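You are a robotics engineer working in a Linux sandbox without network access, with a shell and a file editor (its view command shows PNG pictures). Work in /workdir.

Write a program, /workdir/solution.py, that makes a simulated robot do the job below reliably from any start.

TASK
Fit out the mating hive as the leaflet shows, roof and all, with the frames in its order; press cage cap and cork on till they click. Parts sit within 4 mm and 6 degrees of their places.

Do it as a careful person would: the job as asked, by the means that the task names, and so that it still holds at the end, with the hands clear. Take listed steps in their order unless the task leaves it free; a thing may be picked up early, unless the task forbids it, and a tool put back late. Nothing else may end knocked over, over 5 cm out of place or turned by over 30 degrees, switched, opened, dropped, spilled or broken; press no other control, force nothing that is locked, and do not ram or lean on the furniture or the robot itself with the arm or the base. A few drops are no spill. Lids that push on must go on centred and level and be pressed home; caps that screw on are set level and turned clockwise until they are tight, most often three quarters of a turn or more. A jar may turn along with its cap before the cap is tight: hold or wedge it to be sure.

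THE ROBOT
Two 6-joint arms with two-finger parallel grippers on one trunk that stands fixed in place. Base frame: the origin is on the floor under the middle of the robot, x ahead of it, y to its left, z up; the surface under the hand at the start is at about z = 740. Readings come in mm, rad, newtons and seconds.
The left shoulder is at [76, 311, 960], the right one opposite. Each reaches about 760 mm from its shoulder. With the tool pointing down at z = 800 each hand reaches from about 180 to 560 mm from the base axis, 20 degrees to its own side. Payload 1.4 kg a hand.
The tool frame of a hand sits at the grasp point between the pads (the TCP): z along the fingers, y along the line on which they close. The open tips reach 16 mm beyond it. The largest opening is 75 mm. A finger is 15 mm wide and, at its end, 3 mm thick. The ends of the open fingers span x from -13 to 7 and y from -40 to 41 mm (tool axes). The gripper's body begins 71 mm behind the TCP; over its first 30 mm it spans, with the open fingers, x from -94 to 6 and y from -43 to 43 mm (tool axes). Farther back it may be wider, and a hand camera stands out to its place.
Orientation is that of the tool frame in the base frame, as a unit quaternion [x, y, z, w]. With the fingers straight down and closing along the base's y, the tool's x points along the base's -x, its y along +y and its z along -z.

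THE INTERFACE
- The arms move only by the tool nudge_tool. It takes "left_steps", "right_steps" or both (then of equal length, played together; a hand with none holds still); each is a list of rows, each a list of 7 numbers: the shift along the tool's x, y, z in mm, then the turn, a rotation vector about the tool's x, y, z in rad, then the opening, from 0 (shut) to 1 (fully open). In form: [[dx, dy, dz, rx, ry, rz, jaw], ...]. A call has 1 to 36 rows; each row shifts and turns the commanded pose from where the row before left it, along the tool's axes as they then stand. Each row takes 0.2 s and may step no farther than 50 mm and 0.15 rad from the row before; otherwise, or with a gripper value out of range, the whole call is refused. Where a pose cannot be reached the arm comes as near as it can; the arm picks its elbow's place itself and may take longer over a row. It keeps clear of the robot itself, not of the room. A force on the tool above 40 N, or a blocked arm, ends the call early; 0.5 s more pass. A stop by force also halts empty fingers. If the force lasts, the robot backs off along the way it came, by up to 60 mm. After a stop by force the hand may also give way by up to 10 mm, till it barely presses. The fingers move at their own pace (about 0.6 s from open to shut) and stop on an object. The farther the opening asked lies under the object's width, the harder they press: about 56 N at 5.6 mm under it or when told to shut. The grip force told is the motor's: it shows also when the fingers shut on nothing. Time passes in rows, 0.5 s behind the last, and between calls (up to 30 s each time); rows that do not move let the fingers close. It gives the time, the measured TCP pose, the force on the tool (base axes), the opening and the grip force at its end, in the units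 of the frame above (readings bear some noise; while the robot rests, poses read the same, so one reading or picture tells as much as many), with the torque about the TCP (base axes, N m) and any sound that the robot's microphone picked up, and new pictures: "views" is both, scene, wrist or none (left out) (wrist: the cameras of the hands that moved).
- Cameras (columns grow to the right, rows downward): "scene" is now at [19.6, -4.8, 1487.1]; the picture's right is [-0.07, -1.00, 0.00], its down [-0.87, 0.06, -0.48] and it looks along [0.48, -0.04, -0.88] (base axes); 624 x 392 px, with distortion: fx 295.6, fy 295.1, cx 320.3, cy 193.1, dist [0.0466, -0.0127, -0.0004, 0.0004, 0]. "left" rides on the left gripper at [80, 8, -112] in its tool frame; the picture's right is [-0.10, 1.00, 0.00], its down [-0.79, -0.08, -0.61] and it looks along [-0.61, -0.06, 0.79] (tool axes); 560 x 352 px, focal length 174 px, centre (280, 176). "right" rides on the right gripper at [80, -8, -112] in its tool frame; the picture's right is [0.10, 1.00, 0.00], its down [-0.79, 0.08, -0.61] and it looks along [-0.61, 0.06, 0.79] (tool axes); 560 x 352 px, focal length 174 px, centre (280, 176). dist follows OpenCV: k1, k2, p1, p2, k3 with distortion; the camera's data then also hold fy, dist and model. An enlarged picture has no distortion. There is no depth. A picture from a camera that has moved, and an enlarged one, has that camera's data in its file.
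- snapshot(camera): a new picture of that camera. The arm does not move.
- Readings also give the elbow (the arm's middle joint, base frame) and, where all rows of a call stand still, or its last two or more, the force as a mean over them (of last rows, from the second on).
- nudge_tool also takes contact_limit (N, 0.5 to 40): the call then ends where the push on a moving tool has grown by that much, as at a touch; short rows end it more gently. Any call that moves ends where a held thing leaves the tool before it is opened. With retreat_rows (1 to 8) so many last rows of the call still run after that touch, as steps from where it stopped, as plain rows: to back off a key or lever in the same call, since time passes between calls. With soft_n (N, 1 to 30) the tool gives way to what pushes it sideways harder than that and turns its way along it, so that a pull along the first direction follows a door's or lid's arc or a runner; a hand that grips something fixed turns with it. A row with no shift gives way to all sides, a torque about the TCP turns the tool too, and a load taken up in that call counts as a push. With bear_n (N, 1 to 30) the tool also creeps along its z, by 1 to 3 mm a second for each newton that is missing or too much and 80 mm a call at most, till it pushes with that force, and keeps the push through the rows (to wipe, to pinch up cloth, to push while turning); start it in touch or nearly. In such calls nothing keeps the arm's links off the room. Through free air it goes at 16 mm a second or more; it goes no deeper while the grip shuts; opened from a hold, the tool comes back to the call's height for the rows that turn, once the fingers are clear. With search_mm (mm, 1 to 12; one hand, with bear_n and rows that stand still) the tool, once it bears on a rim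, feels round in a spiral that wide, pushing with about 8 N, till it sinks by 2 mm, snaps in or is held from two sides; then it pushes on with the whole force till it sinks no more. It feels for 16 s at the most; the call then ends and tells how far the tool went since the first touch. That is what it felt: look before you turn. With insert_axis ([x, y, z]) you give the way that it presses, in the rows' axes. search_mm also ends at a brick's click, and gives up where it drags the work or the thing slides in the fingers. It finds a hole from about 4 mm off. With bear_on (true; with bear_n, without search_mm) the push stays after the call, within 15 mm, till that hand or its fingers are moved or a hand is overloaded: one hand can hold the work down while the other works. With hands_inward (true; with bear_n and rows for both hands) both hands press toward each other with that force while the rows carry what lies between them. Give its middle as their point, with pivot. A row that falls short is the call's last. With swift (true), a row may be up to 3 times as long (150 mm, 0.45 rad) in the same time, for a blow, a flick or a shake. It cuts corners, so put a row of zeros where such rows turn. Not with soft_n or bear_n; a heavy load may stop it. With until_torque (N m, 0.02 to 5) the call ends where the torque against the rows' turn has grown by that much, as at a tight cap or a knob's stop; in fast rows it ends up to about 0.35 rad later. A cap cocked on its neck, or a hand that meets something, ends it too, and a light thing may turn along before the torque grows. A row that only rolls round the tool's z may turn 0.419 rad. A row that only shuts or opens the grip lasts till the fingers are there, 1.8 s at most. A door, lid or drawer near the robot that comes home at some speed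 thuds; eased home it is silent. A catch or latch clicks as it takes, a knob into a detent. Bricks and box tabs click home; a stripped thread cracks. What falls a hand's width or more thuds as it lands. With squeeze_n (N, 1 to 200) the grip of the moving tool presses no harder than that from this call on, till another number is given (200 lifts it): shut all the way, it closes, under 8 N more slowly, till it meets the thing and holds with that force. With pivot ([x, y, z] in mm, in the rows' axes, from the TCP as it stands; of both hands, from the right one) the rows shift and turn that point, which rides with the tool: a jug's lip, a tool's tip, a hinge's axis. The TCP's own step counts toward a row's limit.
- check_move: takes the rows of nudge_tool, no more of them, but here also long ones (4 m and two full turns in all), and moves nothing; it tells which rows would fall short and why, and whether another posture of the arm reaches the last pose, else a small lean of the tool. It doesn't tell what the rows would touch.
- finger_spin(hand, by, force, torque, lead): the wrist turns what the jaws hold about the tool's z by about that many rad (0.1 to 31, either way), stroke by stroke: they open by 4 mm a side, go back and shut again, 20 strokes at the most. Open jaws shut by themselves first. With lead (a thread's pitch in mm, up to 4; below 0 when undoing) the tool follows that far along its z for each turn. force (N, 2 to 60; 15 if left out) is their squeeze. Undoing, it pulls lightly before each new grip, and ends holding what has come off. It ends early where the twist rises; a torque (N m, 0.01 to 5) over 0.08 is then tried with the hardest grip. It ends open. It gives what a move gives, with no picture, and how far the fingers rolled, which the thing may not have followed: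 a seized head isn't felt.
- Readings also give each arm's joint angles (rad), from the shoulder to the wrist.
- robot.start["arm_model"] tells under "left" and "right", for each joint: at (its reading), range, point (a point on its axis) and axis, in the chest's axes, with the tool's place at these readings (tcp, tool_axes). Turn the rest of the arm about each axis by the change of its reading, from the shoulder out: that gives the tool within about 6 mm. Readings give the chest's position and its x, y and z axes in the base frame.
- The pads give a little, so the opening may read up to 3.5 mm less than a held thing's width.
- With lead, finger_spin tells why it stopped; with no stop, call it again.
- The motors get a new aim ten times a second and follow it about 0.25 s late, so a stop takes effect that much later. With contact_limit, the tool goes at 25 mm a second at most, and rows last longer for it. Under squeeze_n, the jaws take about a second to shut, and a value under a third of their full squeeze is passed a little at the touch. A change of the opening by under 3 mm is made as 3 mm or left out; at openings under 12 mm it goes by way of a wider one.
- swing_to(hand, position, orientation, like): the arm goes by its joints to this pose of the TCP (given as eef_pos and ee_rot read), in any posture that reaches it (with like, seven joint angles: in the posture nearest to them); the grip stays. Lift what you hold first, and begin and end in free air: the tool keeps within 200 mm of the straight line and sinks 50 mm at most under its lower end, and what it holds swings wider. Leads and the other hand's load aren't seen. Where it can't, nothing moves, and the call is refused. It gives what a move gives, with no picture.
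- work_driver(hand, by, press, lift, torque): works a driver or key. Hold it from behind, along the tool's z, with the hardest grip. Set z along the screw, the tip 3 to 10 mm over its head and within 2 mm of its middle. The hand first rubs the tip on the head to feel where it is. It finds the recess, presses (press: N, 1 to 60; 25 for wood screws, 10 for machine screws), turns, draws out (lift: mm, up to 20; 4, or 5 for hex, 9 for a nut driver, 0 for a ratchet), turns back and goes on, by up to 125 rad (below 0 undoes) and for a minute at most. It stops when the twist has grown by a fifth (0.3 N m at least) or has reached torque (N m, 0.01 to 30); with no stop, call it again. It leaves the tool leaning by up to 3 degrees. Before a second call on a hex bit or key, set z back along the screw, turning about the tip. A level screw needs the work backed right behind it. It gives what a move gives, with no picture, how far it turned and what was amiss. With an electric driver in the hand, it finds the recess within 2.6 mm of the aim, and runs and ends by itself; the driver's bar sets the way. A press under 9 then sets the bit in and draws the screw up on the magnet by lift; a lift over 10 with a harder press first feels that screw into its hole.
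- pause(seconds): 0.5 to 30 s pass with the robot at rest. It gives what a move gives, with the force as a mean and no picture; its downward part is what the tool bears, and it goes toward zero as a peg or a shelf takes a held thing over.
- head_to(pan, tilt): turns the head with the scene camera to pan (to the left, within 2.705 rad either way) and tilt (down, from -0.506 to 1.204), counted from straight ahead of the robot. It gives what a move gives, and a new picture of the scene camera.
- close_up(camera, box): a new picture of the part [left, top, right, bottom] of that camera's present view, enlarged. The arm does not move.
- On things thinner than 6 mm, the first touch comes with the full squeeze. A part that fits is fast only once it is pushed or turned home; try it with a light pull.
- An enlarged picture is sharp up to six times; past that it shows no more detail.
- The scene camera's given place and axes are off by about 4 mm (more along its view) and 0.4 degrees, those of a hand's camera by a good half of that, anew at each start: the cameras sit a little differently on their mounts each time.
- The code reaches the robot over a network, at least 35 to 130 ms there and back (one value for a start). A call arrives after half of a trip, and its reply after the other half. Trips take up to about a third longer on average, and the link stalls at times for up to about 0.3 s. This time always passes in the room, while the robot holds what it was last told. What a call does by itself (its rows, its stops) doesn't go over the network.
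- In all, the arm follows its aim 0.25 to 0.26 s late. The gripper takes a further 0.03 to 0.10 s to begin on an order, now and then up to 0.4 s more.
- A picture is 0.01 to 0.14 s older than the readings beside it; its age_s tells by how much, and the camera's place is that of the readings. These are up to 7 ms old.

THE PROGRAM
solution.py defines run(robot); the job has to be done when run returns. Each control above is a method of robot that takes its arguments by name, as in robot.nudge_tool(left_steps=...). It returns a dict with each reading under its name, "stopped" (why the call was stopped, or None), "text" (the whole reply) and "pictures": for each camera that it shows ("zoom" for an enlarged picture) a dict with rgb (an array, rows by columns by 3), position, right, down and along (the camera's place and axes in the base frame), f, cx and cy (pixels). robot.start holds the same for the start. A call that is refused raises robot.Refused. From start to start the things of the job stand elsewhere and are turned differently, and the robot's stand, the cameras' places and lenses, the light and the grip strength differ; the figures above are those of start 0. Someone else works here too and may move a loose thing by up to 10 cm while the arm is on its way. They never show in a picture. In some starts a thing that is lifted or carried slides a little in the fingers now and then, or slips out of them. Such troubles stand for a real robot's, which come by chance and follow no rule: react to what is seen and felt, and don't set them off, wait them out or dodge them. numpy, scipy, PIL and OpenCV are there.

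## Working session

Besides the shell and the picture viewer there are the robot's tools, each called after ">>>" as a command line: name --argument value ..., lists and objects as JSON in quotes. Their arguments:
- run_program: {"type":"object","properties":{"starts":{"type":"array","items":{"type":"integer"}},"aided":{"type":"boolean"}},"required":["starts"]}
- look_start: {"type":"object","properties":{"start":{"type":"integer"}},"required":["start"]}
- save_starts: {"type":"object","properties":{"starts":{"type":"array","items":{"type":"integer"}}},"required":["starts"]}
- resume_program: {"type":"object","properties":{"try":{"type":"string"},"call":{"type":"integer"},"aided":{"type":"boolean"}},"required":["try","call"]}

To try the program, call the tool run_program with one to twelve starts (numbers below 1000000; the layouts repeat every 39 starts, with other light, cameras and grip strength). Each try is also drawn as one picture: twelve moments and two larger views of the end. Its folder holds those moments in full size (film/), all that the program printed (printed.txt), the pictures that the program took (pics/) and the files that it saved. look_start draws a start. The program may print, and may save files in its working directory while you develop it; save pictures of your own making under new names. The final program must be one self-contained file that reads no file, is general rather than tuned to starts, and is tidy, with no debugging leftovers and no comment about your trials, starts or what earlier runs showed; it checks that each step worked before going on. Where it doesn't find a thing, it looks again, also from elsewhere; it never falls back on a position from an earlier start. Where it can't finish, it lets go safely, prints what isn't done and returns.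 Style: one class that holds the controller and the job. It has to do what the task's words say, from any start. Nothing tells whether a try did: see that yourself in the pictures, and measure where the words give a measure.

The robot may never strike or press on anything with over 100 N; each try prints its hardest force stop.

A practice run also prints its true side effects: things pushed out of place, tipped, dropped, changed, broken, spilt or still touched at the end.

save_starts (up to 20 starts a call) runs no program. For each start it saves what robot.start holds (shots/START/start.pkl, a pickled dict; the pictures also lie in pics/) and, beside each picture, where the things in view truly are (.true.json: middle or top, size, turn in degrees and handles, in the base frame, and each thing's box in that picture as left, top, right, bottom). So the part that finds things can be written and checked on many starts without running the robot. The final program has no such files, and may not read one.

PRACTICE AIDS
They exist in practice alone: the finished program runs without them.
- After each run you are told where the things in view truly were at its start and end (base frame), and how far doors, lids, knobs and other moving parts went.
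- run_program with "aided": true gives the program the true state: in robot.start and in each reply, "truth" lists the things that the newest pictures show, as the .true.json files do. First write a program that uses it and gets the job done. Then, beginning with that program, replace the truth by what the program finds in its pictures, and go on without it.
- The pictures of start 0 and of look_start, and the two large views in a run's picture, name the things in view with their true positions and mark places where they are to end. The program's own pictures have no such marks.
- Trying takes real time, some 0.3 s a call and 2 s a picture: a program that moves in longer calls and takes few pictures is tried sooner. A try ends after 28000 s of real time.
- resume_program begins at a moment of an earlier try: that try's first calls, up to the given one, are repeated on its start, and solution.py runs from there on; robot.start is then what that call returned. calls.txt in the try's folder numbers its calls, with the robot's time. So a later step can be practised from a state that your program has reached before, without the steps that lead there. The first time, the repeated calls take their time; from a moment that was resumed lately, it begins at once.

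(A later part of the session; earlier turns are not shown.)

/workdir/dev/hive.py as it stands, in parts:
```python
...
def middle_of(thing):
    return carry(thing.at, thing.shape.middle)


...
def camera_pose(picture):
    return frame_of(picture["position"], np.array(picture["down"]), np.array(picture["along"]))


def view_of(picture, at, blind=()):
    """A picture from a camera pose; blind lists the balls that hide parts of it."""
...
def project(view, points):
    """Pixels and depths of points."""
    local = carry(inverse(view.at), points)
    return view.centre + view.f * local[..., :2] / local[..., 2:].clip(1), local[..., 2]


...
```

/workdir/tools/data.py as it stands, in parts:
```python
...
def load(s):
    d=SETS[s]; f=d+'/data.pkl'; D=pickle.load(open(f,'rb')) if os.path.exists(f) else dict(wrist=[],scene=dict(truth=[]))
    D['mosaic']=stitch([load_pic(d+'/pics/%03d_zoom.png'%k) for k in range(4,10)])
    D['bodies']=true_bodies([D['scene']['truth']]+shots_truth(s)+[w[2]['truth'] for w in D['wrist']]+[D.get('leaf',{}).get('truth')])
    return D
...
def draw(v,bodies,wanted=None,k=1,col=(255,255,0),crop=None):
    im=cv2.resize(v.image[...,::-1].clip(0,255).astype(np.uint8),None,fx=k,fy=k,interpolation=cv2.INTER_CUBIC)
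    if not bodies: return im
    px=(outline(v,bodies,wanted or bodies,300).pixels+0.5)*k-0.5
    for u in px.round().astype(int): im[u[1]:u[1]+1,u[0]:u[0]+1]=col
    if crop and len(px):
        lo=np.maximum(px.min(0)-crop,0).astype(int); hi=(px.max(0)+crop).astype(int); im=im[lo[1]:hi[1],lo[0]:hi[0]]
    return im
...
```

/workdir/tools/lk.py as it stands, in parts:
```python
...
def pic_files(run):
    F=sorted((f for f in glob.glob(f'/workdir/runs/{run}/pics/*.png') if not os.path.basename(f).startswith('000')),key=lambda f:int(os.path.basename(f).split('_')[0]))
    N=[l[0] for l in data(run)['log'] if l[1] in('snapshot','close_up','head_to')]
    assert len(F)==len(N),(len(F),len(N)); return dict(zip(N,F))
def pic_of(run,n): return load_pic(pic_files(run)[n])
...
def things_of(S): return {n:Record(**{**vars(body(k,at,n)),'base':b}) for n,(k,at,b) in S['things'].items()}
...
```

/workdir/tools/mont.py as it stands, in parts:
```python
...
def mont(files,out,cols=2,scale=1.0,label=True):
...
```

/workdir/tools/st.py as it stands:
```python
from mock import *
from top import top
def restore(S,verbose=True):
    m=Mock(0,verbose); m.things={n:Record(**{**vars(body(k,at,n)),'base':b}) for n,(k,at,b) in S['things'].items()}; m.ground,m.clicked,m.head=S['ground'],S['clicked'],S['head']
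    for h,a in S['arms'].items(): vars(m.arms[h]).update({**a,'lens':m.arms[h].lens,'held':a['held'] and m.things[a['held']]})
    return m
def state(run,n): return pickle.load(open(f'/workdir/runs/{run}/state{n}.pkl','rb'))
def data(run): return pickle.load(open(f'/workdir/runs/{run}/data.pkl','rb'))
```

View /tmp/m.png

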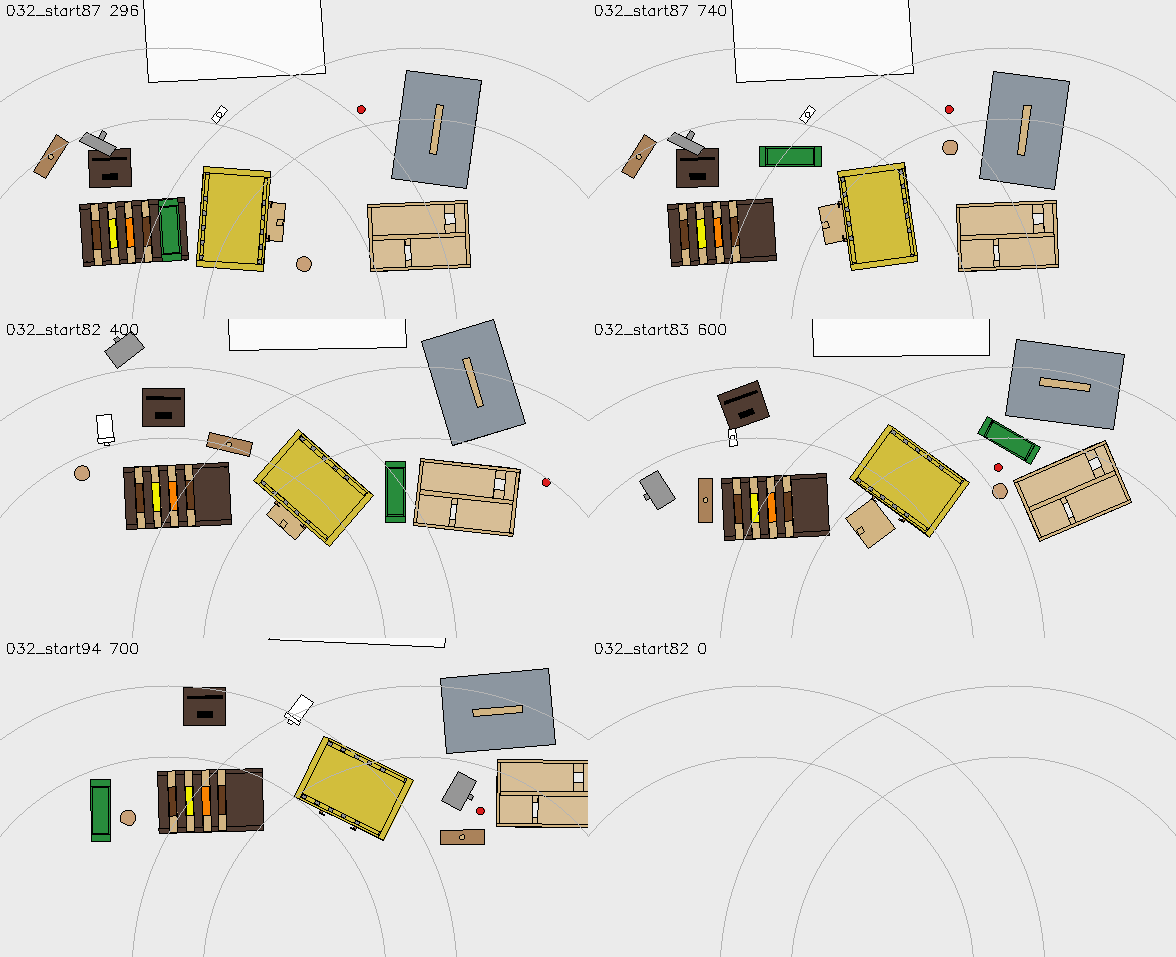

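```bash
cd /workdir; grep -E "seek" runs/032_start87/log.txt | head -8 | cut -c1-700 | grep -o -E "^[0-9]+\||\??guard[^;]*"; ls runs/032_start87/pics | head -30; python3 - <<'E'
import pickle
T=pickle.load(open('/workdir/runs/032_start87/alltruth.pkl','rb')); print(T['mouse guard'])
E
cat tools/lk.py
```

```text
9|
9|
9|
9|
9|
9|
9|
9|
000_left.json
000_left.png
000_right.json
000_right.png
000_scene.json
000_scene.png
004_scene.json
004_scene.png
005_zoom.json
005_zoom.png
006_zoom.json
006_zoom.png
007_zoom.json
007_zoom.png
008_zoom.json
008_zoom.png
009_zoom.json
009_zoom.png
010_zoom.json
010_zoom.png
013_right.json
013_right.png
014_right.json
014_right.png
015_zoom.json
015_zoom.png
019_left.json
019_left.png
020_left.json
020_left.png
{'name': 'mouse guard', 'centre': [516.0, 478.0, 760.0], 'size': [80.0, 26.0, 56.0], 'yaw': -114.0, 'tilt': 29, 'foot_top_z': [729.0, 791.0]}
"lk.py k run:n,n ... : recorded looks with the fitted outlines (k = enlargement; negative = no outlines)"
from st import *
@cache
def pic_files(run):
    F=sorted((f for f in glob.glob(f'/workdir/runs/{run}/pics/*.png') if not os.path.basename(f).startswith('000')),key=lambda f:int(os.path.basename(f).split('_')[0]))
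    N=[l[0] for l in data(run)['log'] if l[1] in('snapshot','close_up','head_to')]
    assert len(F)==len(N),(len(F),len(N)); return dict(zip(N,F))
def pic_of(run,n): return load_pic(pic_files(run)[n])
def looks(run):
    out={}
    for L in data(run)['looks']: out[L['n']]=L
    return out
def views_of(run,L):
    V=L['views']
    for k,v in enumerate(V):
        p=pic_of(run,L['n']-len(V)+1+k); v.image=view_of(p,v.at).image; v.raw=p['rgb']
    return V
def things_of(S): return {n:Record(**{**vars(body(k,at,n)),'base':b}) for n,(k,at,b) in S['things'].items()}
if __name__=='__main__':
    ims=[]; k=float(sys.argv[1])
    for a in sys.argv[2:]:
        run,ns=a.split(':'); LL=looks(run)
        for n in ns.split(','):
            L=LL[int(n)]
            for v in views_of(run,L): v.image=v.raw.astype(np.float32); ims.append(draw(v,list(things_of(L['post']).values()) if k>0 else [],k=abs(k)))
    mont(ims,'/tmp/m.png',2)
```

```bash
cd /workdir; grep -E "seek" runs/032_start87/log.txt | head -14 | cut -c1-400; cd tools; python3 - <<'E'
from lk import *
run='032_start87'; print(pic_files(run).items().__iter__().__next__(), [(n,os.path.basename(f)) for n,f in list(pic_files(run).items())[:16]])
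S=pickle.load(open('/workdir/runs/%s/state22.pkl'%run,'rb')); T=things_of(S)
ims=[]
for n in (2,3,4,13,14):
  try:
    p=pic_of(run,n); v=view_of(p,S['head'].at if n<9 else camera_pose(p)); v.image=p['rgb'].astype(np.float32)
    c=project(v,middle_of(T['guard'])[None])[0][0]
    if (c>0).all() and (c<v.size).all():
        for th in ([],list(T.values())):
            im=draw(v,th,k=3); x,y=(c*3).astype(int); im=np.pad(im,((200,200),(200,200),(0,0)))[y:y+400,x:x+400]; ims.append(im)
  except Exception as e: print(n,e)
mont(ims,'/tmp/m.png',2)
E
```

```text
9|9   seek box 0.55 err[0.4 -3.3 0.5]
9|9   seek roof 0.68 err[-0.1 -5.2 0]
9|9   seek crown boa 0.66 err[-1.8 -3.7 0]
9|9   seek leaflet 0.41 
9|9   seek foundatio 0.59 err[2.5 -0.1 0]
9|9   seek honey fra 0.61 err[2.2 -0.1 0]
9|9   seek brood fra 0.64 err[1.8 -0.1 0]
9|9   seek second br 0.60 err[1.8 -0.4 0]
9|9   seek rack 0.32 err[2.3 -0.4 0]
9|9   seek feeder 0.78 err[1.5 -1.7 0]
9|9   seek parts blo 0.80 err[3.2 -1.1 0]
9|9   seek cap 0.61 err[-4 -5.3 0] ; cage 0.59 err[-1.5 -4.5 0.5] ; float 0.58 err[-3.4 -3.3 0] ; landing b 0.58 err[-1.7 -3.7 0] ; ?cork 0.51 err[-2.9 -4 0] ; ?guard 0.18 err[355.9 -860.5 -13.7] tilt 29/60
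13|35   seek cork 0.50 err[-2.9 -4.1 0] ; ?guard 0.18 err[355.6 -806.1 -13.7] tilt 29/60
18|53   seek ?guard 0.20 err[-198.8 44.8 -13.7] tilt 29/60
(3, '/workdir/runs/032_start87/pics/004_scene.png') [(3, '004_scene.png'), (4, '005_zoom.png'), (5, '006_zoom.png'), (6, '007_zoom.png'), (7, '008_zoom.png'), (8, '009_zoom.png'), (9, '010_zoom.png'), (11, '013_right.png'), (12, '014_right.png'), (13, '015_zoom.png'), (16, '019_left.png'), (17, '020_left.png'), (18, '021_zoom.png'), (20, '024_left.png'), (21, '025_zoom.png'), (22, '026_zoom.png')]
2 2
14 14
```

View /tmp/m.png

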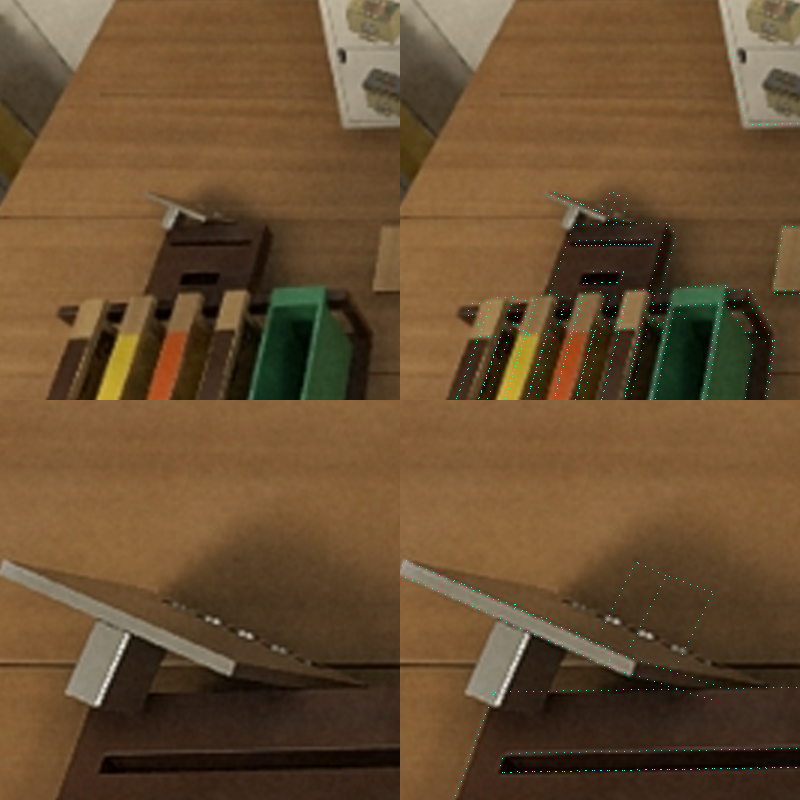

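```bash
cd /workdir; grep -E "seek|look" runs/032_start87/log.txt | sed -n 13,20p | cut -c1-300; cat src/50_find.py
```

```text
11|35   look r [-3.3 -6.4 -2.8]  0.72  
12|35   look r [0.2 -0.3 -0.2]  0.72  
13|35   seek cork 0.50 err[-2.9 -4.1 0] ; ?guard 0.18 err[355.6 -806.1 -13.7] tilt 29/60
16|53   look l [-1.4 0 1.1]  0.67  
17|53   look l [0.8 0.3 0.2]  0.67  
18|53   seek ?guard 0.20 err[-198.8 44.8 -13.7] tilt 29/60
20|65   look l [0.7 -3 0.8]  0.67  
21|65   seek guard 0.45 err[11.2 -14 15] tilt 29/156
# ---------------------------------------------------------------- finding things in pictures

TABLE_AREA, FAR_SIDE = ((520, 0), (350, 620)), ((900, 0), (220, 400))  # the middle and half the size of where things lie
TABLE_HALF = np.array([363, 658, 0])
HANGING = TABLE + 10  # the foot of what hangs in the rack
FAIR, SURE = 0.3, 0.52  # credits of a find


def colour_odds(tone, paint, side):
    """Log odds that a tone is that of a paint on a level or an upright face, and not background."""
    def density(middle, spread):
        return np.exp(-0.5 * (((tone - middle) / spread) ** 2).sum(-1)) / np.prod(spread, axis=-1)

    background = 0.7 * density(PAINT_TONES[0], PAINT_SPREADS[0]) + 40
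    own = density(PAINT_TONES[paint] + np.multiply.outer(side, SIDE_SHADE), PAINT_SPREADS[paint])
    return np.log(own / background + 0.15).clip(max=2)


def faces(view, bodies, thing, count):
    """Points spread over what shows of a body's faces: where, their paint, and whether they are upright."""
    corners = project(view, carry(thing.at, thing.shape.hull))[0].clip(-2000, 3000)
    steps = np.arange(8 * count)[:, None] * [0.7549, 0.5698] % 1
    rays = rays_of(view, corners.min(0) + steps * np.ptp(corners, axis=0))
    far, who, _, _ = cast(view.at[:3, 3], rays, [thing])
    rays = rays[(who == 0) & ~in_the_dark(view.at[:3, 3] + far[:, None] * rays, bodies)][:count]
    far, who, paint, normal = cast(view.at[:3, 3], rays, [thing] + [other for other in bodies if other is not thing])
    points = view.at[:3, 3] + far[:, None] * rays
    seen = (who == 0) & in_sight(view, points)
    return Record(points=points[seen], paint=paint[seen], side=normal[seen, 2] < 0.5, share=seen.sum() / max(len(rays), 1))


def balanced(values, groups):
    """A mean that falls steeply where any one group's values are low."""
    counts = np.bincount(np.array(groups, int))
    means = (np.bincount(np.array(groups, int), values) + 0.1) / (counts + 1)
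    return np.prod(means ** (counts / max(len(groups), 1))) * len(groups) / (len(groups) + 3)


def proof(views, bodies, thing):
    """How well the views bear a body out: by edges and by colour (each about 0 to 1), and how much of it shows."""
    edges, runs, colours, paints, share = [], [], [], [], 0
    others = [other for other in bodies if other is not thing]
    for number, view in enumerate(views):
        marks, face = outline(view, bodies, [thing], 120), faces(view, bodies, thing, 150)
        if len(marks.points) and len(face.points):
            beside = [cast(view.at[:3, 3], rays_of(view, marks.pixels + side * marks.across), others)[1] for side in (-3, 3)]
            own = beside[0] == beside[1]
            places, weights = crossings(view, marks, 4)
            edges += list((weights * np.exp(-0.5 * places ** 2 / (1 + (0.6 * marks.scale[:, None]) ** 2))).max(1)[own])
            runs += list(4 * number + np.round(np.arctan2(*marks.across[own].T) * 4 / np.pi) % 4)
            seen = tones(sample(view.image, project(view, face.points)[0])) - view.table
            off = (seen - PAINT_TONES[face.paint] - np.outer(face.side, SIDE_SHADE)) / PAINT_SPREADS[face.paint]
            colours += list(1 / (1 + ((off ** 2).mean(1) / 3) ** 2))
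            paints += list(face.paint)
            share = max(share, face.share)
    return Record(edges=balanced(edges, runs), colour=balanced(colours, paints), share=share)


def uncovered(view, known, above):
    """A mask of the pixels that show neither the robot nor known bodies; of the rack and its frames, only above a height."""
    covered = np.ones(view.size[::-1], np.uint8)
    covered[1:-1, 1:-1] = 0
    for thing in known:
        lowest = above if thing.kind in ("rack", *FRAMES) else 0
        for corners in (carry(thing.at, part.corners) for part in thing.shape.pieces):
            pixels, depth = project(view, corners.clip([-np.inf, -np.inf, lowest]))
            if depth.min() > 5 and corners[:, 2].max() > lowest:
                cv2.fillConvexPoly(covered, cv2.convexHull(pixels.round().astype(np.int32)), 1)
    for pixel, depth, radius in zip(*project(view, view.blind[:, :3]), view.blind[:, 3]):
        if depth > radius:
            cv2.circle(covered, tuple(int(v) for v in pixel), int(radius * view.f / depth), 1, -1)
    return 1 - cv2.dilate(covered, np.ones((5, 5), np.uint8))


def resized(view, factor):
    image = cv2.resize(view.image, None, fx=factor, fy=factor, interpolation=cv2.INTER_AREA)
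    return Record(**{**vars(view), "image": image, "f": view.f * factor, "centre": (view.centre + 0.5) * factor - 0.5,
                     "size": np.array(image.shape[1::-1])})


def evened(view, known):
    """A view with the shadows on the table evened out, and a map of how much of it looks like table."""
    small = resized(view, min(1, (view.at[2, 3] - TABLE) / view.f / 3))
    tone, free = tones(small.image) - view.table, uncovered(small, known, TABLE)
    weight = np.exp(-0.5 * ((tone[..., 1:] / [0.05, 0.08]) ** 2).sum(-1)) * free * (np.abs(tone[..., 0] + 0.6) < 1)
    light, weight, free = (cv2.resize(cv2.GaussianBlur(np.float32(plane), (0, 0), 12), tuple(view.size))
                           for plane in (weight * tone[..., 0], weight, free))
    shade = (light / (weight + 0.02)).clip(max=0)[..., None]
    return Record(**{**vars(view), "image": np.float32((view.image + 8) * np.exp(-shade) - 8),
                     "table_share": (weight + 0.02) / (free + 0.02)})


def unexpected(view, known):
    """A mask of the pixels that don't look like the known body that should show there."""
    pixels = np.indices(view.size[::-1]).reshape(2, -1)[::-1].T
    _, who, paint, normal = cast(view.at[:3, 3], rays_of(view, pixels), known)
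    off = (tones(view.image).reshape(-1, 3) - view.table - tone_of(paint, normal)) / PAINT_SPREADS[paint]
    odd = np.uint8((who >= 0) & ((off ** 2).mean(1) > 2.5)).reshape(view.size[::-1])
    return cv2.dilate(cv2.erode(odd, np.ones((3, 3), np.uint8)), np.ones((11, 11), np.uint8)) * uncovered(view, [], 0)


def heights_at(places, known):
    """The level of the table, or of the known body on it, at some places."""
    eye = np.r_[places.mean(0), 2e4]
    return (eye[2] - cast(eye, unit(np.c_[places, np.full(len(places), TABLE + 50)] - eye), known)[0]).clip(TABLE)


def heap_of(thing, known):
    """The room that a lost thing may take up, lying on the table or on known bodies."""
    ground = heights_at(middle_of(thing)[:2] + list(product(range(-60, 61, 20), repeat=2)), known).max()
    return body("heap", pose((*middle_of(thing)[:2], ground + min(2 * np.linalg.norm(thing.shape.half), 90))))


def landing_heights(kind, known, near, reach):
    """A function that tells how far above the table a thing would come to lie, in an attitude and at some spots."""
    ends, size = SHAPES[kind].edges[:, :2], int(max(reach) + np.linalg.norm(SHAPES[kind].half)) // 3 + 4
    cells = np.indices((2 * size, 2 * size)).reshape(2, -1).T
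    relief = cv2.erode(np.float32(heights_at(near + 3 * (cells - size), known)).reshape(2 * size, -1), np.ones((3, 3), np.uint8))
    dice = np.random.default_rng(0)
    ends, shares = ends[dice.integers(len(ends), size=50)], dice.uniform(size=(50, 1))
    own = np.r_[dice.permutation(SHAPES[kind].hull)[:16], shares * ends[:, 0] + (1 - shares) * ends[:, 1]]

    def landing(turned, spots):
        points = carry(turned, own)
        row, column = (np.int32((points[:, k, None] + spots[:, k] - near[k]) / 3 + size + 0.5) for k in (0, 1))
        return (relief[row, column] - points[:, 2:]).max(0).clip(0)
    return landing


def clues(view, known, top, spots, fallen):
    """A coarse copy of a view, with its tones and its edges by direction; blank where a thing can't show."""
    small = resized(view, min(1, 0.7 * np.median(np.linalg.norm(spots - view.at[:3, 3], axis=1)) / view.f))
    small.free = uncovered(small, known, top) | (unexpected(small, known) if fallen else 0)
    small.tone = np.float32(tones(small.image) - view.table)
    gx, gy = (cv2.Sobel(small.tone * np.float32([1, 2, 2]), -1, *order) / 4 for order in ((1, 0), (0, 1)))
    xx, yy, xy = (gx * gx).sum(-1), (gy * gy).sum(-1), (gx * gy).sum(-1)
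    strength, angle = np.sqrt(xx + yy), np.arctan2(2 * xy, xx - yy)
    strength = strength ** 2 / (strength ** 2 + 0.015) * small.free
    small.edges = [strength * np.exp(3 * np.cos(angle - k * np.float32(np.pi / 4)) - 3) for k in range(8)]
    return small


def candidates(view, known, kind, rests, near, reach, fallen):
    """The poses, resting in one of the given ways within reach of a place, in the order in which they suit a view.

    A fallen thing may lie on known bodies.
    """
    form = SHAPES[kind]
    radius, middle = np.linalg.norm(form.half), carry(rests[0], form.middle)
    step = np.clip(radius / 11, 3, 9)
    spots = np.array(list(product(*[np.arange(c - r, c + r + 1, step) for c, r in zip(near, reach)], [0])))
    pixels, depth = project(view, spots + middle)
    border = radius * view.f / depth.clip(40)[:, None] / 2
    open_table = (sample(view.table_share, pixels) > 0.15) & (gaps(np.c_[spots + middle, 0 * depth], known, 1.0) > 0)
    spots = spots[(depth > 40) & ((pixels > -border) & (pixels < view.size + border)).all(1) & (open_table | fallen | (radius > 70))]
    if not len(spots):
        return
    small = clues(view, known, carry(rests[0], form.hull)[:, 2].max() - 8, spots + middle, fallen)
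    landing = fallen and landing_heights(kind, known, near, reach)
    disc = cv2.getStructuringElement(cv2.MORPH_ELLIPSE, (int(0.6 * step) * 2 + 1,) * 2)
    maps = [cv2.blur(cv2.dilate(edge, disc), (3, 3)) for edge in small.edges]
    clutter = 0.12 + 0.8 * np.mean(maps, axis=0)
    maps = [2 * (edge - clutter) * small.free for edge in maps]
    paints = sorted({part.paint for part in form.pieces})
    maps += [0.5 * colour_odds(small.tone, paint, side) * small.free for paint in paints for side in (0, 1)]
    maps, (height, width) = np.array(maps, np.float32).ravel(), small.free.shape
    lens = np.array([[small.f, 0, small.centre[0] + 0.5], [0, small.f, small.centre[1] + 0.5], [0, 0, 1]])
    lens, eye, found = lens @ view.at[:3, :3].T, view.at[:3, 3], []
    sight = eye - spots - middle
    cells = np.round(unit(sight)[:, :2] / 0.35) @ [1, 100]
    for rest in rests:
        sweep = full_turn(kind, rest)
        yaws = np.linspace(0, sweep, int(np.ceil(sweep * radius / step / 1.5)), endpoint=False)
        patterns = {}
        for cell in np.unique(cells):
            here = spots[cells == cell]
            toward = unit(sight[cells == cell].mean(0))
            for yaw in yaws:
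                key = round(wrap(np.arctan2(toward[1], toward[0]) - yaw) / 0.4), round(np.arcsin(toward[2]) / 0.25)
                if key not in patterns:
                    patterns[key] = pattern(kind, rest, key[0] * 0.4, key[1] * 0.25)
                marks, face = patterns[key]
                turned = spin(Z, yaw)
                if fallen:
                    here[:, 2] = landing(turned @ rest, here)
                base = np.float32((here - eye) @ lens.T)
                ends = project(small, carry(turned, np.array([marks[0], marks[0] + marks[1]])) + here.mean(0))[0]
                layer = np.r_[np.round(np.arctan2(*(ends[1] - ends[0]).T[::-1]) * 8 / np.pi + 4) % 8,
                              8 + 2 * np.searchsorted(paints, face.paint) + face.side].astype(np.int32)
                own = np.float32(carry(turned, np.r_[marks[0], face.points]) @ lens.T)
                nearness = 1 / np.maximum(own[:, 2:] + base[:, 2], 1)
                column, row = (((own[:, k, None] + base[:, k]) * nearness).clip(0, size - 1).astype(np.int32)
                               for k, size in enumerate((width, height)))
                score = maps.take(row * width + column + (layer * height * width)[:, None]).mean(0)
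                for _ in range(3):
                    peak = here[score.argmax()].copy()
                    found.append((score.max(), peak, turned @ rest))
                    score[np.abs(here[:, 0] - peak[0]) + np.abs(here[:, 1] - peak[1]) < 4 * step] = 0
    best = []
    for score, spot, turned in sorted(found, key=lambda entry: -entry[0])[:300]:
        at = pose(spot) @ turned
        if score > 0.02 and all(mismatch(kind, at, other) > 2.5 * step for other in best) and fits_in(kind, at, known, 2 * step):
            best.append(at)
            yield at


def fits_in(kind, at, known, overlap):
    """Whether a thing in a pose reaches no farther than so much into the known things."""
    form = SHAPES[kind]
    core = (form.middles + (form.halves - overlap).clip(0) * np.array(list(product((-1, 0, 1), repeat=3)))[:, None]).reshape(-1, 3)
    return (gaps(np.c_[carry(at, core), np.zeros(len(core))], known, 1.0) < -overlap / 3).mean() < 0.08


def pattern(kind, rest, azimuth, elevation):
    """Some edge points (with their directions) and face points of a resting thing, as seen from a direction."""
    thing = body(kind, rest)
    toward = np.array([np.cos(azimuth) * np.cos(elevation), np.sin(azimuth) * np.cos(elevation), np.sin(elevation)])
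    view = Record(at=frame_of(carry(rest, thing.shape.middle) + 700 * toward, np.cross(toward, [0.01, 0, 1]), -toward),
                  f=1400, centre=np.full(2, 1000.0), size=np.full(2, 2000), blind=np.zeros((0, 4)))
    marks = outline(view, [thing], [thing], 60)
    some = np.linspace(0, len(marks.points) - 1, 40).astype(int)
    return (marks.points[some], marks.tangents[some]), faces(view, [thing], thing, 24)


def mismatch(kind, first, second):
    """How far the corners of a thing lie apart in two poses, allowing for its symmetry."""
    hull = SHAPES[kind].hull
    return np.linalg.norm(carry(first @ likenesses(kind), hull) - carry(second, hull), axis=-1).max(-1).min()


def on_table(thing, shift, turn):
    """The play of a thing that may slide and turn on its support."""
    return [thing], freedoms(pose(carry(thing.at, thing.shape.middle)), [shift, shift, 0, 0, 0, turn])


def in_the_air(thing, shift, turn):
    """The play of a thing that may also be tilted or raised."""
    return [thing], freedoms(pose(middle_of(thing)), [shift] * 3 + [turn] * 3)


def tried(views, known, kind, at, play, turn, likelihood=1.0):
    """A thing fitted to views from a first pose, with its proof; None if there is no room for it there.

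    The first view tells where it is, for the others may be off by a little.
    """
    thing, views = body(kind, at), [Record(**vars(view)) for view in views]
    leeway = [([view], freedoms(view.at, [4, 4, 3, 0, 0, 0])) for view in views[1:]]
    fit(views, known + [thing], [thing], [play(thing, 4, turn), *leeway], stages=(0, 1))
    thing.proof = proof(views, known + [thing], thing)
    thing.proof.edges *= likelihood
    return thing if fits_in(kind, thing.at, known, 6) and corners_of(thing)[:, 2].min() > TABLE - 4 else None


def search(views, known, kind, rests, near, reach, fallen=False):
    """The best supported pose of a thing near a place, with its proof; None if nothing there resembles it."""
    views, found = [evened(view, known) for view in views], []
    for view in views:
        for rank, at in zip(range(16), candidates(view, known, kind, rests, near, reach, fallen)):
            if rank > 4 and any(found) and credit(best_of(found).proof) > SURE:
                break
            found.append(tried(views, known, kind, at, on_table, 5 / np.linalg.norm(SHAPES[kind].half)))
            found.append(fallen and tried(views, known, kind, at, in_the_air, 10 * DEG, 0.85))
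    return best_of(found)


def best_of(finds):
    return max(filter(None, finds), key=lambda thing: credit(thing.proof), default=None)


def credit(shown):
    return shown.edges * shown.colour ** 0.5 * min(1, 0.5 + shown.share)


def find(views, known, kind):
    """Looks all over the table for a thing as it usually stands; frames and feeder may hang in the rack."""
    frames = [thing.at[:2, 3] for thing in known if thing.kind in FRAMES and not thing.base]
    row = (np.mean(frames, axis=0), (125, 125)) if frames else TABLE_AREA
    if kind in FRAMES:
        top = search(views, known, kind + " top", [pose(HANGING * Z)], *row)
        return top and Record(**vars(body(kind, top.at)), proof=top.proof)
    for rack in (thing for thing in known if thing.kind == "rack" and kind == "feeder"):
        found = search(views, known, kind, [pose(HANGING * Z)], rack.at[:2, 3], (130, 130))
        if found and credit(found.proof) > FAIR and (np.abs(carry(inverse(rack.at), found.at[:3, 3])[:2]) < [115, 25]).all():
            return found
    return search(views, known, kind, rests_of(kind)[:1], *{"rack": row, "leaflet": FAR_SIDE}.get(kind, TABLE_AREA))


def find_table(view):
    """The lines (outward normal and offset) that bound the table's top, whose outline parts the colours best."""
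    sides = np.array([X, Y, -X, -Y])
    outward = np.repeat(sides, 30, axis=0)
    rim = (outward + np.cross(Z, outward) * np.tile(np.linspace(-0.95, 0.95, 30), 4)[:, None]) * TABLE_HALF
    places = np.array(list(product(range(450, 820, 6), range(-240, 241, 6), [TABLE], np.arange(-4, 5, 2) * DEG)))
    tops = pose(places[:, :3], np.outer(places[:, 3], Z))
    inner, outer = (tones(sample(view.image, project(view, carry(tops, rim + off * outward))[0])) for off in (-8, 8))
    top = tops[np.linalg.norm((inner - outer) * [1, 3, 3], axis=-1).clip(max=0.5).mean(1).argmax()]
    normals = sides @ top[:3, :3].T
    return np.c_[normals[:, :2], -normals @ top[:3, 3] - np.abs(sides) @ TABLE_HALF]


def visible(view, bodies, points):
    offsets = points - view.at[:3, 3]
    return in_sight(view, points) & (cast(view.at[:3, 3], unit(offsets), bodies)[0] > np.linalg.norm(offsets, axis=1) - 1)


def sharpness(view, bodies, points):
    """How well (0 to 1) a view would show small things at some points."""
    return visible(view, bodies, points) * (1.3 * view.f / np.linalg.norm(points - view.at[:3, 3], axis=1)).clip(max=1)


def choose_viewpoint(arm, points, needs, obstacles, heaps, dice):
    """The tool pose from which a hand's camera shows the neediest points best, and its merit."""
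    tips = dice.uniform((220, -600, 850), (660, 600, 1040), (4000, 3))
    azimuths = np.arctan2(*(tips - shoulder(arm.hand)).T[1::-1])
    tools = (pose(tips) @ spin(Z, azimuths) @ spin(Y, np.pi - dice.uniform(-0.3, 0.8, len(tips)))
             @ spin(Z, dice.uniform(-1.6, 1.6, len(tips))))
    tools = tools[solve(arm.hand, tools)[1] > 0.25][:600]
    hands = carry_balls(tools, hand_balls(arm.hand, arm.opening))
    balls = np.concatenate([hands, arm_balls(arm.hand, solve(arm.hand, tools)[0])[:, 3:]], 1)
    clear = np.flatnonzero((gaps(balls, obstacles, 50.0).min(1) > 45) & (gaps(balls, heaps).min(1) > 10) & (off_robot(balls) > 25))
    views = [Record(**{**vars(arm.lens), "at": tools[k] @ arm.mount, "blind": hands[k, :2 * len(FINGER)]}) for k in clear]
    likely = np.argsort([-needs @ sharpness(view, [], points) for view in views])[:60]
    merit, best = max((needs @ sharpness(views[k], obstacles, points), k) for k in likely)
    return Record(arm=arm, tool=tools[clear[best]], merit=merit)
```

```bash
cd /workdir; cat src/40_fit.py; cat tools/rp.py
```

```text
# ---------------------------------------------------------------- fitting shapes to pictures

TONES = np.array([[0.33, 0.45, 0.22], [1.0, -1.0, 0.0], [0.25, 0.35, -0.6]])  # from the logs of red, green, blue
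WELL_BORNE = 0.42
SWELLING = 0.3
TABLE_TONE = np.array([4.55, 0.32, 0.34])
PAINT_TONES, PAINT_SPREADS = np.split(np.array(list(COLOURS.values())), 2, axis=1)


def tones(colours):
    return np.log(colours.clip(0) + 8) @ TONES.T


def tone_of(paint, normal):
    return PAINT_TONES[paint] + (1 - normal[..., 2:].clip(0)) * SIDE_SHADE


def camera_pose(picture):
    return frame_of(picture["position"], np.array(picture["down"]), np.array(picture["along"]))


def view_of(picture, at, blind=()):
    """A picture from a camera pose; blind lists the balls that hide parts of it."""
    blind = np.reshape(blind, (-1, 4))
    return Record(at=at, f=picture["f"], centre=np.array([picture["cx"], picture["cy"]]) - 0.5,
                  size=np.array(picture["rgb"].shape[1::-1]), table=TABLE_TONE,
                  blind=blind[np.linalg.norm(blind[:, :3] - at[:3, 3], axis=1) > 65],
                  image=cv2.GaussianBlur(picture["rgb"].astype(np.float32), (0, 0), 0.7))


def balance(view, usual):
    """The table's tone in a view: the commonest one near the usual one."""
    spots = np.array(list(product(np.arange(260, 860, 12), np.arange(-560, 560, 12), [TABLE])))
    seen = tones(sample(view.image, project(view, spots[in_sight(view, spots)])[0]))
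    tone = usual
    for _ in range(8):
        weights = np.exp(-0.5 * (((seen - tone) / [0.25, 0.035, 0.035]) ** 2).sum(1))
        tone = (weights @ seen + 40 * usual) / (weights.sum() + 40)
    return tone


def project(view, points):
    """Pixels and depths of points."""
    local = carry(inverse(view.at), points)
    return view.centre + view.f * local[..., :2] / local[..., 2:].clip(1), local[..., 2]


def rays_of(view, pixels):
    return unit(np.c_[(pixels - view.centre) / view.f, np.ones(len(pixels))]) @ view.at[:3, :3].T


def sample(image, pixels):
    flat = pixels.reshape(-1, 2).astype(np.float32)
    rows = np.pad(flat, ((0, 1024 - len(flat) % 1024), (0, 0))).reshape(-1, 1024, 2)
    values = cv2.remap(image, rows, None, cv2.INTER_LINEAR, borderMode=cv2.BORDER_REPLICATE)
    return values.reshape(-1, *image.shape[2:])[:len(flat)].reshape(pixels.shape[:-1] + image.shape[2:])


def cast(eye, rays, bodies):
    """What unit rays from an eye meet first: distance, number of the body (-1 for none), paint and normal."""
    count = len(rays)
    far, who, paint, normal = np.full(count, 1e5), np.full(count, -1), np.zeros(count, int), np.tile(Z, (count, 1))
    for number, thing in enumerate(bodies):
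        origin, local = carry(inverse(thing.at), eye), rays @ thing.at[:3, :3]
        offsets = thing.shape.middles - origin
        beyond = (offsets ** 2).sum(1) - (thing.shape.halves ** 2).sum(1)
        close = (offsets @ local.T > np.sqrt(beyond.clip(0))[:, None]) | (beyond < 0)[:, None]
        for index in np.flatnonzero(close.any(1)):
            part, which = thing.shape.pieces[index], np.flatnonzero(close[index])
            slope = local[which] @ part.planes[:, :3].T + 1e-12
            cuts = -(part.planes[:, :3] @ origin + part.planes[:, 3]) / slope
            entries = np.where(slope < 0, cuts, -1e9)
            entry = entries.max(1)
            hit = (entry > 1) & (entry < np.minimum(np.where(slope < 0, 1e9, cuts).min(1), far[which]))
            which = which[hit]
            far[which], who[which], paint[which] = entry[hit], number, part.paint
            normal[which] = part.planes[entries[hit].argmax(1), :3] @ thing.at[:3, :3].T
    return far, who, paint, normal


def in_sight(view, points, border=4):
    """Whether points lie in the picture and behind none of its blind balls."""
    pixels, depth = project(view, points)
    offsets, middles = points - view.at[:3, 3], view.blind[:, :3] - view.at[:3, 3]
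    along = unit(offsets) @ middles.T
    hidden = (((middles ** 2).sum(1) - along ** 2 < view.blind[:, 3] ** 2) & (along > 0)
              & (along < np.linalg.norm(offsets, axis=-1, keepdims=True) + view.blind[:, 3]))
    return (depth > 25) & ((pixels > border) & (pixels < view.size - border)).all(-1) & ~hidden.any(-1)


def in_the_dark(points, bodies):
    """Whether points lie deep in the feeder, where nothing can be made out."""
    return np.any([(np.abs(carry(inverse(thing.at), points) - 30 * Z) < (20, 55, 32)).all(-1)
                   for thing in bodies if thing.kind == "feeder"], axis=0)


def outline(view, bodies, wanted, points_each=220):
    """Points on those edges of the wanted bodies that should show, with what lies to both sides of each."""
    eye, points, tangents, owners = view.at[:3, 3], [], [], []
    for number, thing in enumerate(bodies):
        if not among(thing, wanted):
            continue
        edges = thing.shape.edges
        facing = np.einsum("ek,efk->ef", carry(inverse(thing.at), eye) - edges[:, 0], edges[:, 2:]) > 0
        sharp = (edges[:, 2] * edges[:, 3]).sum(1) < 0.7
        ends = carry(thing.at, edges[(facing.sum(1) == 1) | (facing.all(1) & sharp), :2])
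        lengths = np.linalg.norm(np.diff(project(view, ends)[0], axis=1)[:, 0], axis=1).clip(0, 900)
        step = np.clip(lengths.sum() / points_each / 2, 2.5, 14)
        marks, bounds = np.arange(step / 2, lengths.sum(), step), np.cumsum(lengths)
        edge = np.searchsorted(bounds, marks)
        tangent = ends[edge, 1] - ends[edge, 0]
        points.append(ends[edge, 1] - tangent * ((bounds[edge] - marks) / lengths[edge])[:, None])
        tangents.append(tangent)
        owners.append(np.full(len(edge), number))
    keep = in_sight(view, np.concatenate(points)) & ~in_the_dark(np.concatenate(points), bodies)
    points, tangents, owners = (np.concatenate(rows)[keep] for rows in (points, tangents, owners))
    across = unit(np.cross(points - eye, tangents))
    rays = unit(np.r_[points - 0.06 * across, points + 0.06 * across] - eye)
    far, who, paint, normal = (v.reshape(2, len(points), *v.shape[1:]) for v in cast(eye, rays, bodies))
    keep = ((np.abs(far.min(0) - np.linalg.norm(points - eye, axis=1)) < 1) & (who == owners).any(0)
            & (((normal[0] * normal[1]).sum(1) < 0.85) | (paint[0] != paint[1]) | (np.abs(far[0] - far[1]) > 2)))
    points, across = points[keep], across[keep]
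    pixels, depth = project(view, points)
    flat = across @ view.at[:3, :2]
    push = across * (view.f / depth / np.linalg.norm(flat, axis=1))[:, None]
    return Record(points=points, tangents=unit(tangents[keep]), owner=owners[keep], pixels=pixels, across=unit(flat),
                  scale=view.f / depth, slopes=np.c_[push, np.cross(points, push)], paint=paint[:, keep],
                  normal=normal[:, keep], outward=np.diff(1.0 * (who != owners), axis=0)[0, keep])


def edge_weight(marks, before, after, strength):
    """How much a step in tone looks like the edge that the outline expects there."""
    wanted, spreads = tone_of(marks.paint, marks.normal)[:, :, None], PAINT_SPREADS[marks.paint][:, :, None]
    step, seen = wanted[1] - wanted[0], (after - before) * [1, 3, 3]
    misfit = np.log1p((((np.array([before, after]) - wanted) / (spreads + 0.15 * np.abs(step))) ** 2).mean(-1)).sum(0)
    step = step * [1, 3, 3]
    alike = (seen * step).sum(-1) / (np.linalg.norm(seen, axis=-1) + 0.03) / (np.linalg.norm(step, axis=-1) + 0.15)
    return 1 / (1 + np.exp(4.1 - 8 * strength / (strength + 0.1) + 0.8 * misfit - 1.3 * alike))


def crossings(view, marks, reach):
    """For each outline point the likeliest edges across it within reach: offsets (px) and weights."""
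    offsets = np.arange(-reach - 4, reach + 5)
    line = marks.pixels[:, None] + offsets[:, None] * marks.across[:, None]
    aside = marks.across[:, None, ::-1] * [-1.5, 1.5]
    colour = sum(sample(view.image, line + k * aside) for k in (-1, 0, 1)) / 3
    rise = (colour[:, 2:] - colour[:, :-2]) / (cv2.blur(colour, (5, 1))[:, 1:-1] + 8)
    strength = np.linalg.norm(rise @ TONES.T * [1, 1.5, 1.5], axis=2)
    left, middle, right = strength[:, 2:-4], strength[:, 3:-3], strength[:, 4:-2]
    tone = tones(colour) - view.table
    weight = edge_weight(marks, tone[:, 2:-6], tone[:, 6:-2], middle) * ((middle >= left) & (middle > right))
    best = np.argsort(-weight, axis=1)[:, :3 + reach // 10]
    places = offsets[4:-4] + (0.5 * (left - right) / np.minimum(left - 2 * middle + right, -1e-6)).clip(-1, 1)
    return np.take_along_axis(places, best, 1), np.take_along_axis(weight, best, 1)


def agree(slopes, places, weights, blur, worth, start, guesses):
    """Refines guesses for the unknowns till the outline lies on edges; gives the best and its covariance."""
    def pull(values, width):
        return weights * np.exp(-0.5 * ((places - (values @ slopes.T)[..., None]) / width[:, None]) ** 2)

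    def merit(values, width):
        return np.log(0.1 + pull(values, width).sum(-1)) @ worth - 0.5 * ((start + values) ** 2).sum(-1)

    spread = np.sqrt(np.mean(((guesses - guesses[0]) @ slopes.T) ** 2))
    wide = np.clip(spread / 4, 2, 7)
    values = guesses[np.argsort(-merit(guesses, np.hypot(blur, wide)))[:12]]
    values[-1] = guesses[0]
    for extra in wide * np.array([1, 0.85, 0.7, 0.55, 0.4, 0.3, 0.2, 0.1, 0, 0, 0]):
        width = np.hypot(blur, extra)
        pulls = pull(values, width)
        share = worth / width ** 2 / (0.1 + pulls.sum(-1))
        stiffness = (slopes.T * (share * pulls.sum(-1))[:, None]) @ slopes + np.eye(len(start))
        values = np.linalg.solve(stiffness, (share * (pulls * places).sum(-1) @ slopes - start)[..., None])[..., 0]
    best = merit(values, blur).argmax()
    return values[best], np.linalg.inv(stiffness[best]), pull(values[best], 1.5 * blur).max(-1)


def fit(views, bodies, wanted, play, stages=(0, 1, 2)):
    """Moves bodies and cameras till the wanted bodies' outlines lie on the edges in the views.

    play lists what may move together, and by which twists (one standard deviation each); later stages search
    more narrowly. Each body may also look a little fatter or thinner than its shape. Gives the amounts of the
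    twists, their covariance, and for each wanted body's name how well it is borne out (0 to 1) and by how many points.
    """
    numbers = [number for number, thing in enumerate(bodies) if among(thing, wanted)]
    count = sum(twists.shape[1] for _, twists in play) + len(numbers)
    movers, column = {}, 0
    for members, twists in play:
        for member in members:
            moves = movers.setdefault(id(member), (member, member.at, np.zeros((6, count))))[2]
            moves[:, column:column + twists.shape[1]] = twists
        column += twists.shape[1]

    def moves_of(member):
        return movers[id(member)][2] if id(member) in movers else np.zeros((6, count))

    body_moves = np.array([moves_of(thing) for thing in bodies])
    amounts, covariance, dice = np.zeros(count), np.eye(count), np.random.default_rng(0)
    owners = support = np.zeros(0)
    for stage in stages if wanted else ():
        rows = []
        for view in views:
            marks = outline(view, bodies, wanted, 220 if stage else 110)
            if len(marks.points):
                slopes = np.einsum("nt,ntk->nk", marks.slopes, body_moves[marks.owner] - moves_of(view))
                slopes[:, column:] = (SWELLING * marks.outward * marks.scale)[:, None] * np.equal.outer(marks.owner, numbers)
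                spread = np.percentile(np.linalg.norm(slopes, axis=1), 90)
                rows.append((view, marks, slopes, np.clip(2.2 * spread / 4 ** stage, 6, 70)))
        if not rows:
            break
        reach = int(max(row[3] for row in rows))
        places, weights = (np.concatenate(column) for column in zip(*[crossings(v, m, reach) for v, m, _, _ in rows]))
        slopes, owners = np.concatenate([row[2] for row in rows]), np.concatenate([row[1].owner for row in rows])
        places -= slopes[:, column:] @ amounts[column:, None]
        blur = np.hypot(0.7, 0.4 * np.concatenate([row[1].scale for row in rows]))
        guesses = dice.normal(size=((700, 60, 12)[stage], count)) / 4 ** stage
        guesses[0] = 0
        step, covariance, support = agree(slopes.astype(np.float32), places.astype(np.float32), weights, blur,
                                          np.full(len(blur), 0.25), amounts, guesses.astype(np.float32))
        amounts = amounts + step
        for member, start, moves in movers.values():
            member.at = motion(moves @ amounts) @ start
    borne = {bodies[n].name: (support[owners == n].sum() / max((owners == n).sum(), 1), int((owners == n).sum())) for n in numbers}
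    return Record(amounts=amounts, covariance=covariance, borne=borne)


def support(result, *things):
    """How well a fit bears some things out, or all of them."""
    shares, counts = np.reshape([result.borne[thing.name] for thing in things] or list(result.borne.values()), (-1, 2)).T
    return shares @ counts / (counts.sum() + 8)


def around(at, reach):
    return at[:3, 3] + reach * np.r_[np.eye(3), -np.eye(3)]


def box_around(view, points, least, most):
    """The part of a view to enlarge, within limits, so that it shows some points."""
    pixels = project(view, points)[0].clip(0, view.size)
    half = view.size / 2 * np.clip((1.15 * np.ptp(pixels, axis=0) / view.size).max(), 1 / most, 1 / least)
    middle = ((pixels.min(0) + pixels.max(0)) / 2).clip(half, view.size - half)
    return np.r_[middle - half, middle + half].round().astype(int).tolist()


def stitch(pictures):
    """One picture from enlarged parts of the same view."""
    f = np.mean([p["f"] for p in pictures])
    low = np.min([-f / p["f"] * np.array([p["cx"], p["cy"]]) for p in pictures], axis=0)
    high = np.max([f / p["f"] * (np.array(p["rgb"].shape[1::-1]) - [p["cx"], p["cy"]]) for p in pictures], axis=0)
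    size = tuple(int(v) for v in high - low)
    total, weights = np.zeros((*size[::-1], 3), np.float32), np.full((*size[::-1], 1), 1e-9, np.float32)
    for p in pictures:
        k = f / p["f"]
        warp = np.array([[k, 0, k * (0.5 - p["cx"]) - low[0] - 0.5], [0, k, k * (0.5 - p["cy"]) - low[1] - 0.5]])
        weight = cv2.warpAffine(np.ones(p["rgb"].shape[:2], np.float32), warp, size, borderValue=1e-6)[..., None]
        total += weight * cv2.warpAffine(p["rgb"], warp, size, flags=cv2.INTER_CUBIC, borderMode=cv2.BORDER_REPLICATE)
        weights += weight
    return {**pictures[0], "rgb": total / weights, "f": f, "cx": -low[0], "cy": -low[1]}


"replay of recorded looks with the present code"
from lk import *
KIND={'hive box':'box','mouse guard':'guard','frame feeder':'feeder','feeder float':'float','queen cage':'cage','cage cap':'cap','feed cork':'cork','hive roof':'roof','frame rack':'rack'}
class Replay(HiveFitter):
    def __init__(s,run,L):
        super().__init__(Fake); S=L['pre']; s.things=things_of(S); s.ground,s.clicked,s.head=S['ground'],set(S['clicked']),S['head']
        for h,a in S['arms'].items(): vars(s.arms[h]).update({'jump':JUMP,**a,'lens':s.arms[h].lens,'held':a['held'] and s.things[a['held']]})
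        s.pics=[pic_of(run,L['n']-len(L['views'])+1+k) for k in range(len(L['views']))]; s.L=L
    def order(s,control,camera,**k): p=s.pics[camera=='scene']; return {'pictures':{'zoom':p,camera:p}}
    def go(s,**k):
        L=s.L; T=s.things
        return s.look(s.arms[L['hand']],None,len(s.pics)>1,unsure=T.get(L['unsure']),loose=bool(L['loose']),guesses=L['guesses'])
def true_of(L,th):
    c=[t for t in L['truth'] or [] if KIND.get(t['name'],t['name'])==th.kind]
    return min(c,key=lambda t:np.linalg.norm(t['centre']-middle_of(th))) if c else None
def rel_err(m,L,a,b):
    ta,tb=true_of(L,a),true_of(L,b)
    if ta and tb: return (middle_of(a)-ta['centre'])-(middle_of(b)-tb['centre']),np.arccos(a.at[2,2].clip(-1,1))/DEG-ta['tilt']
if __name__=='__main__':
    hive.SWELLING=float(os.environ.get('SW',hive.SWELLING)); kinds=sys.argv[1].split(','); E={}
    for run in sys.argv[2:]:
        for n,L in looks(run).items():
            held=L['hand'] and L['pre']['arms'][L['hand']]['held']
            if not held or not L['unsure'] or not any(k in held for k in kinds): continue
            m=Replay(run,L); r=m.go(); a,b=m.things[held],m.things[L['unsure']]; e=rel_err(m,L,a,b)
            if e is None: continue
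            E.setdefault((run,a.kind),[]).append(np.r_[e[0],e[1],support(r,a),support(r,b)])
            if os.environ.get('V'): print(run,n,held,'st%.2f'%m.stereo(m.arms[L['hand']],tool_of(m.arms[L['hand']])) if len(m.pics)>1 else '-',e[0].round(1),'%.0f'%e[1],'%.2f %.2f'%(support(r,a),support(r,b)))
    for k,v in E.items():
        v=np.array(v); print(k,len(v),'mean',v[:,:4].mean(0).round(1),'rms xy %.1f z %.1f tilt %.1f'%(np.sqrt((v[:,:2]**2).sum(1).mean()),np.sqrt((v[:,2]**2).mean()),np.sqrt((v[:,3]**2).mean())),'sup',v[:,4:].mean(0).round(2))
```

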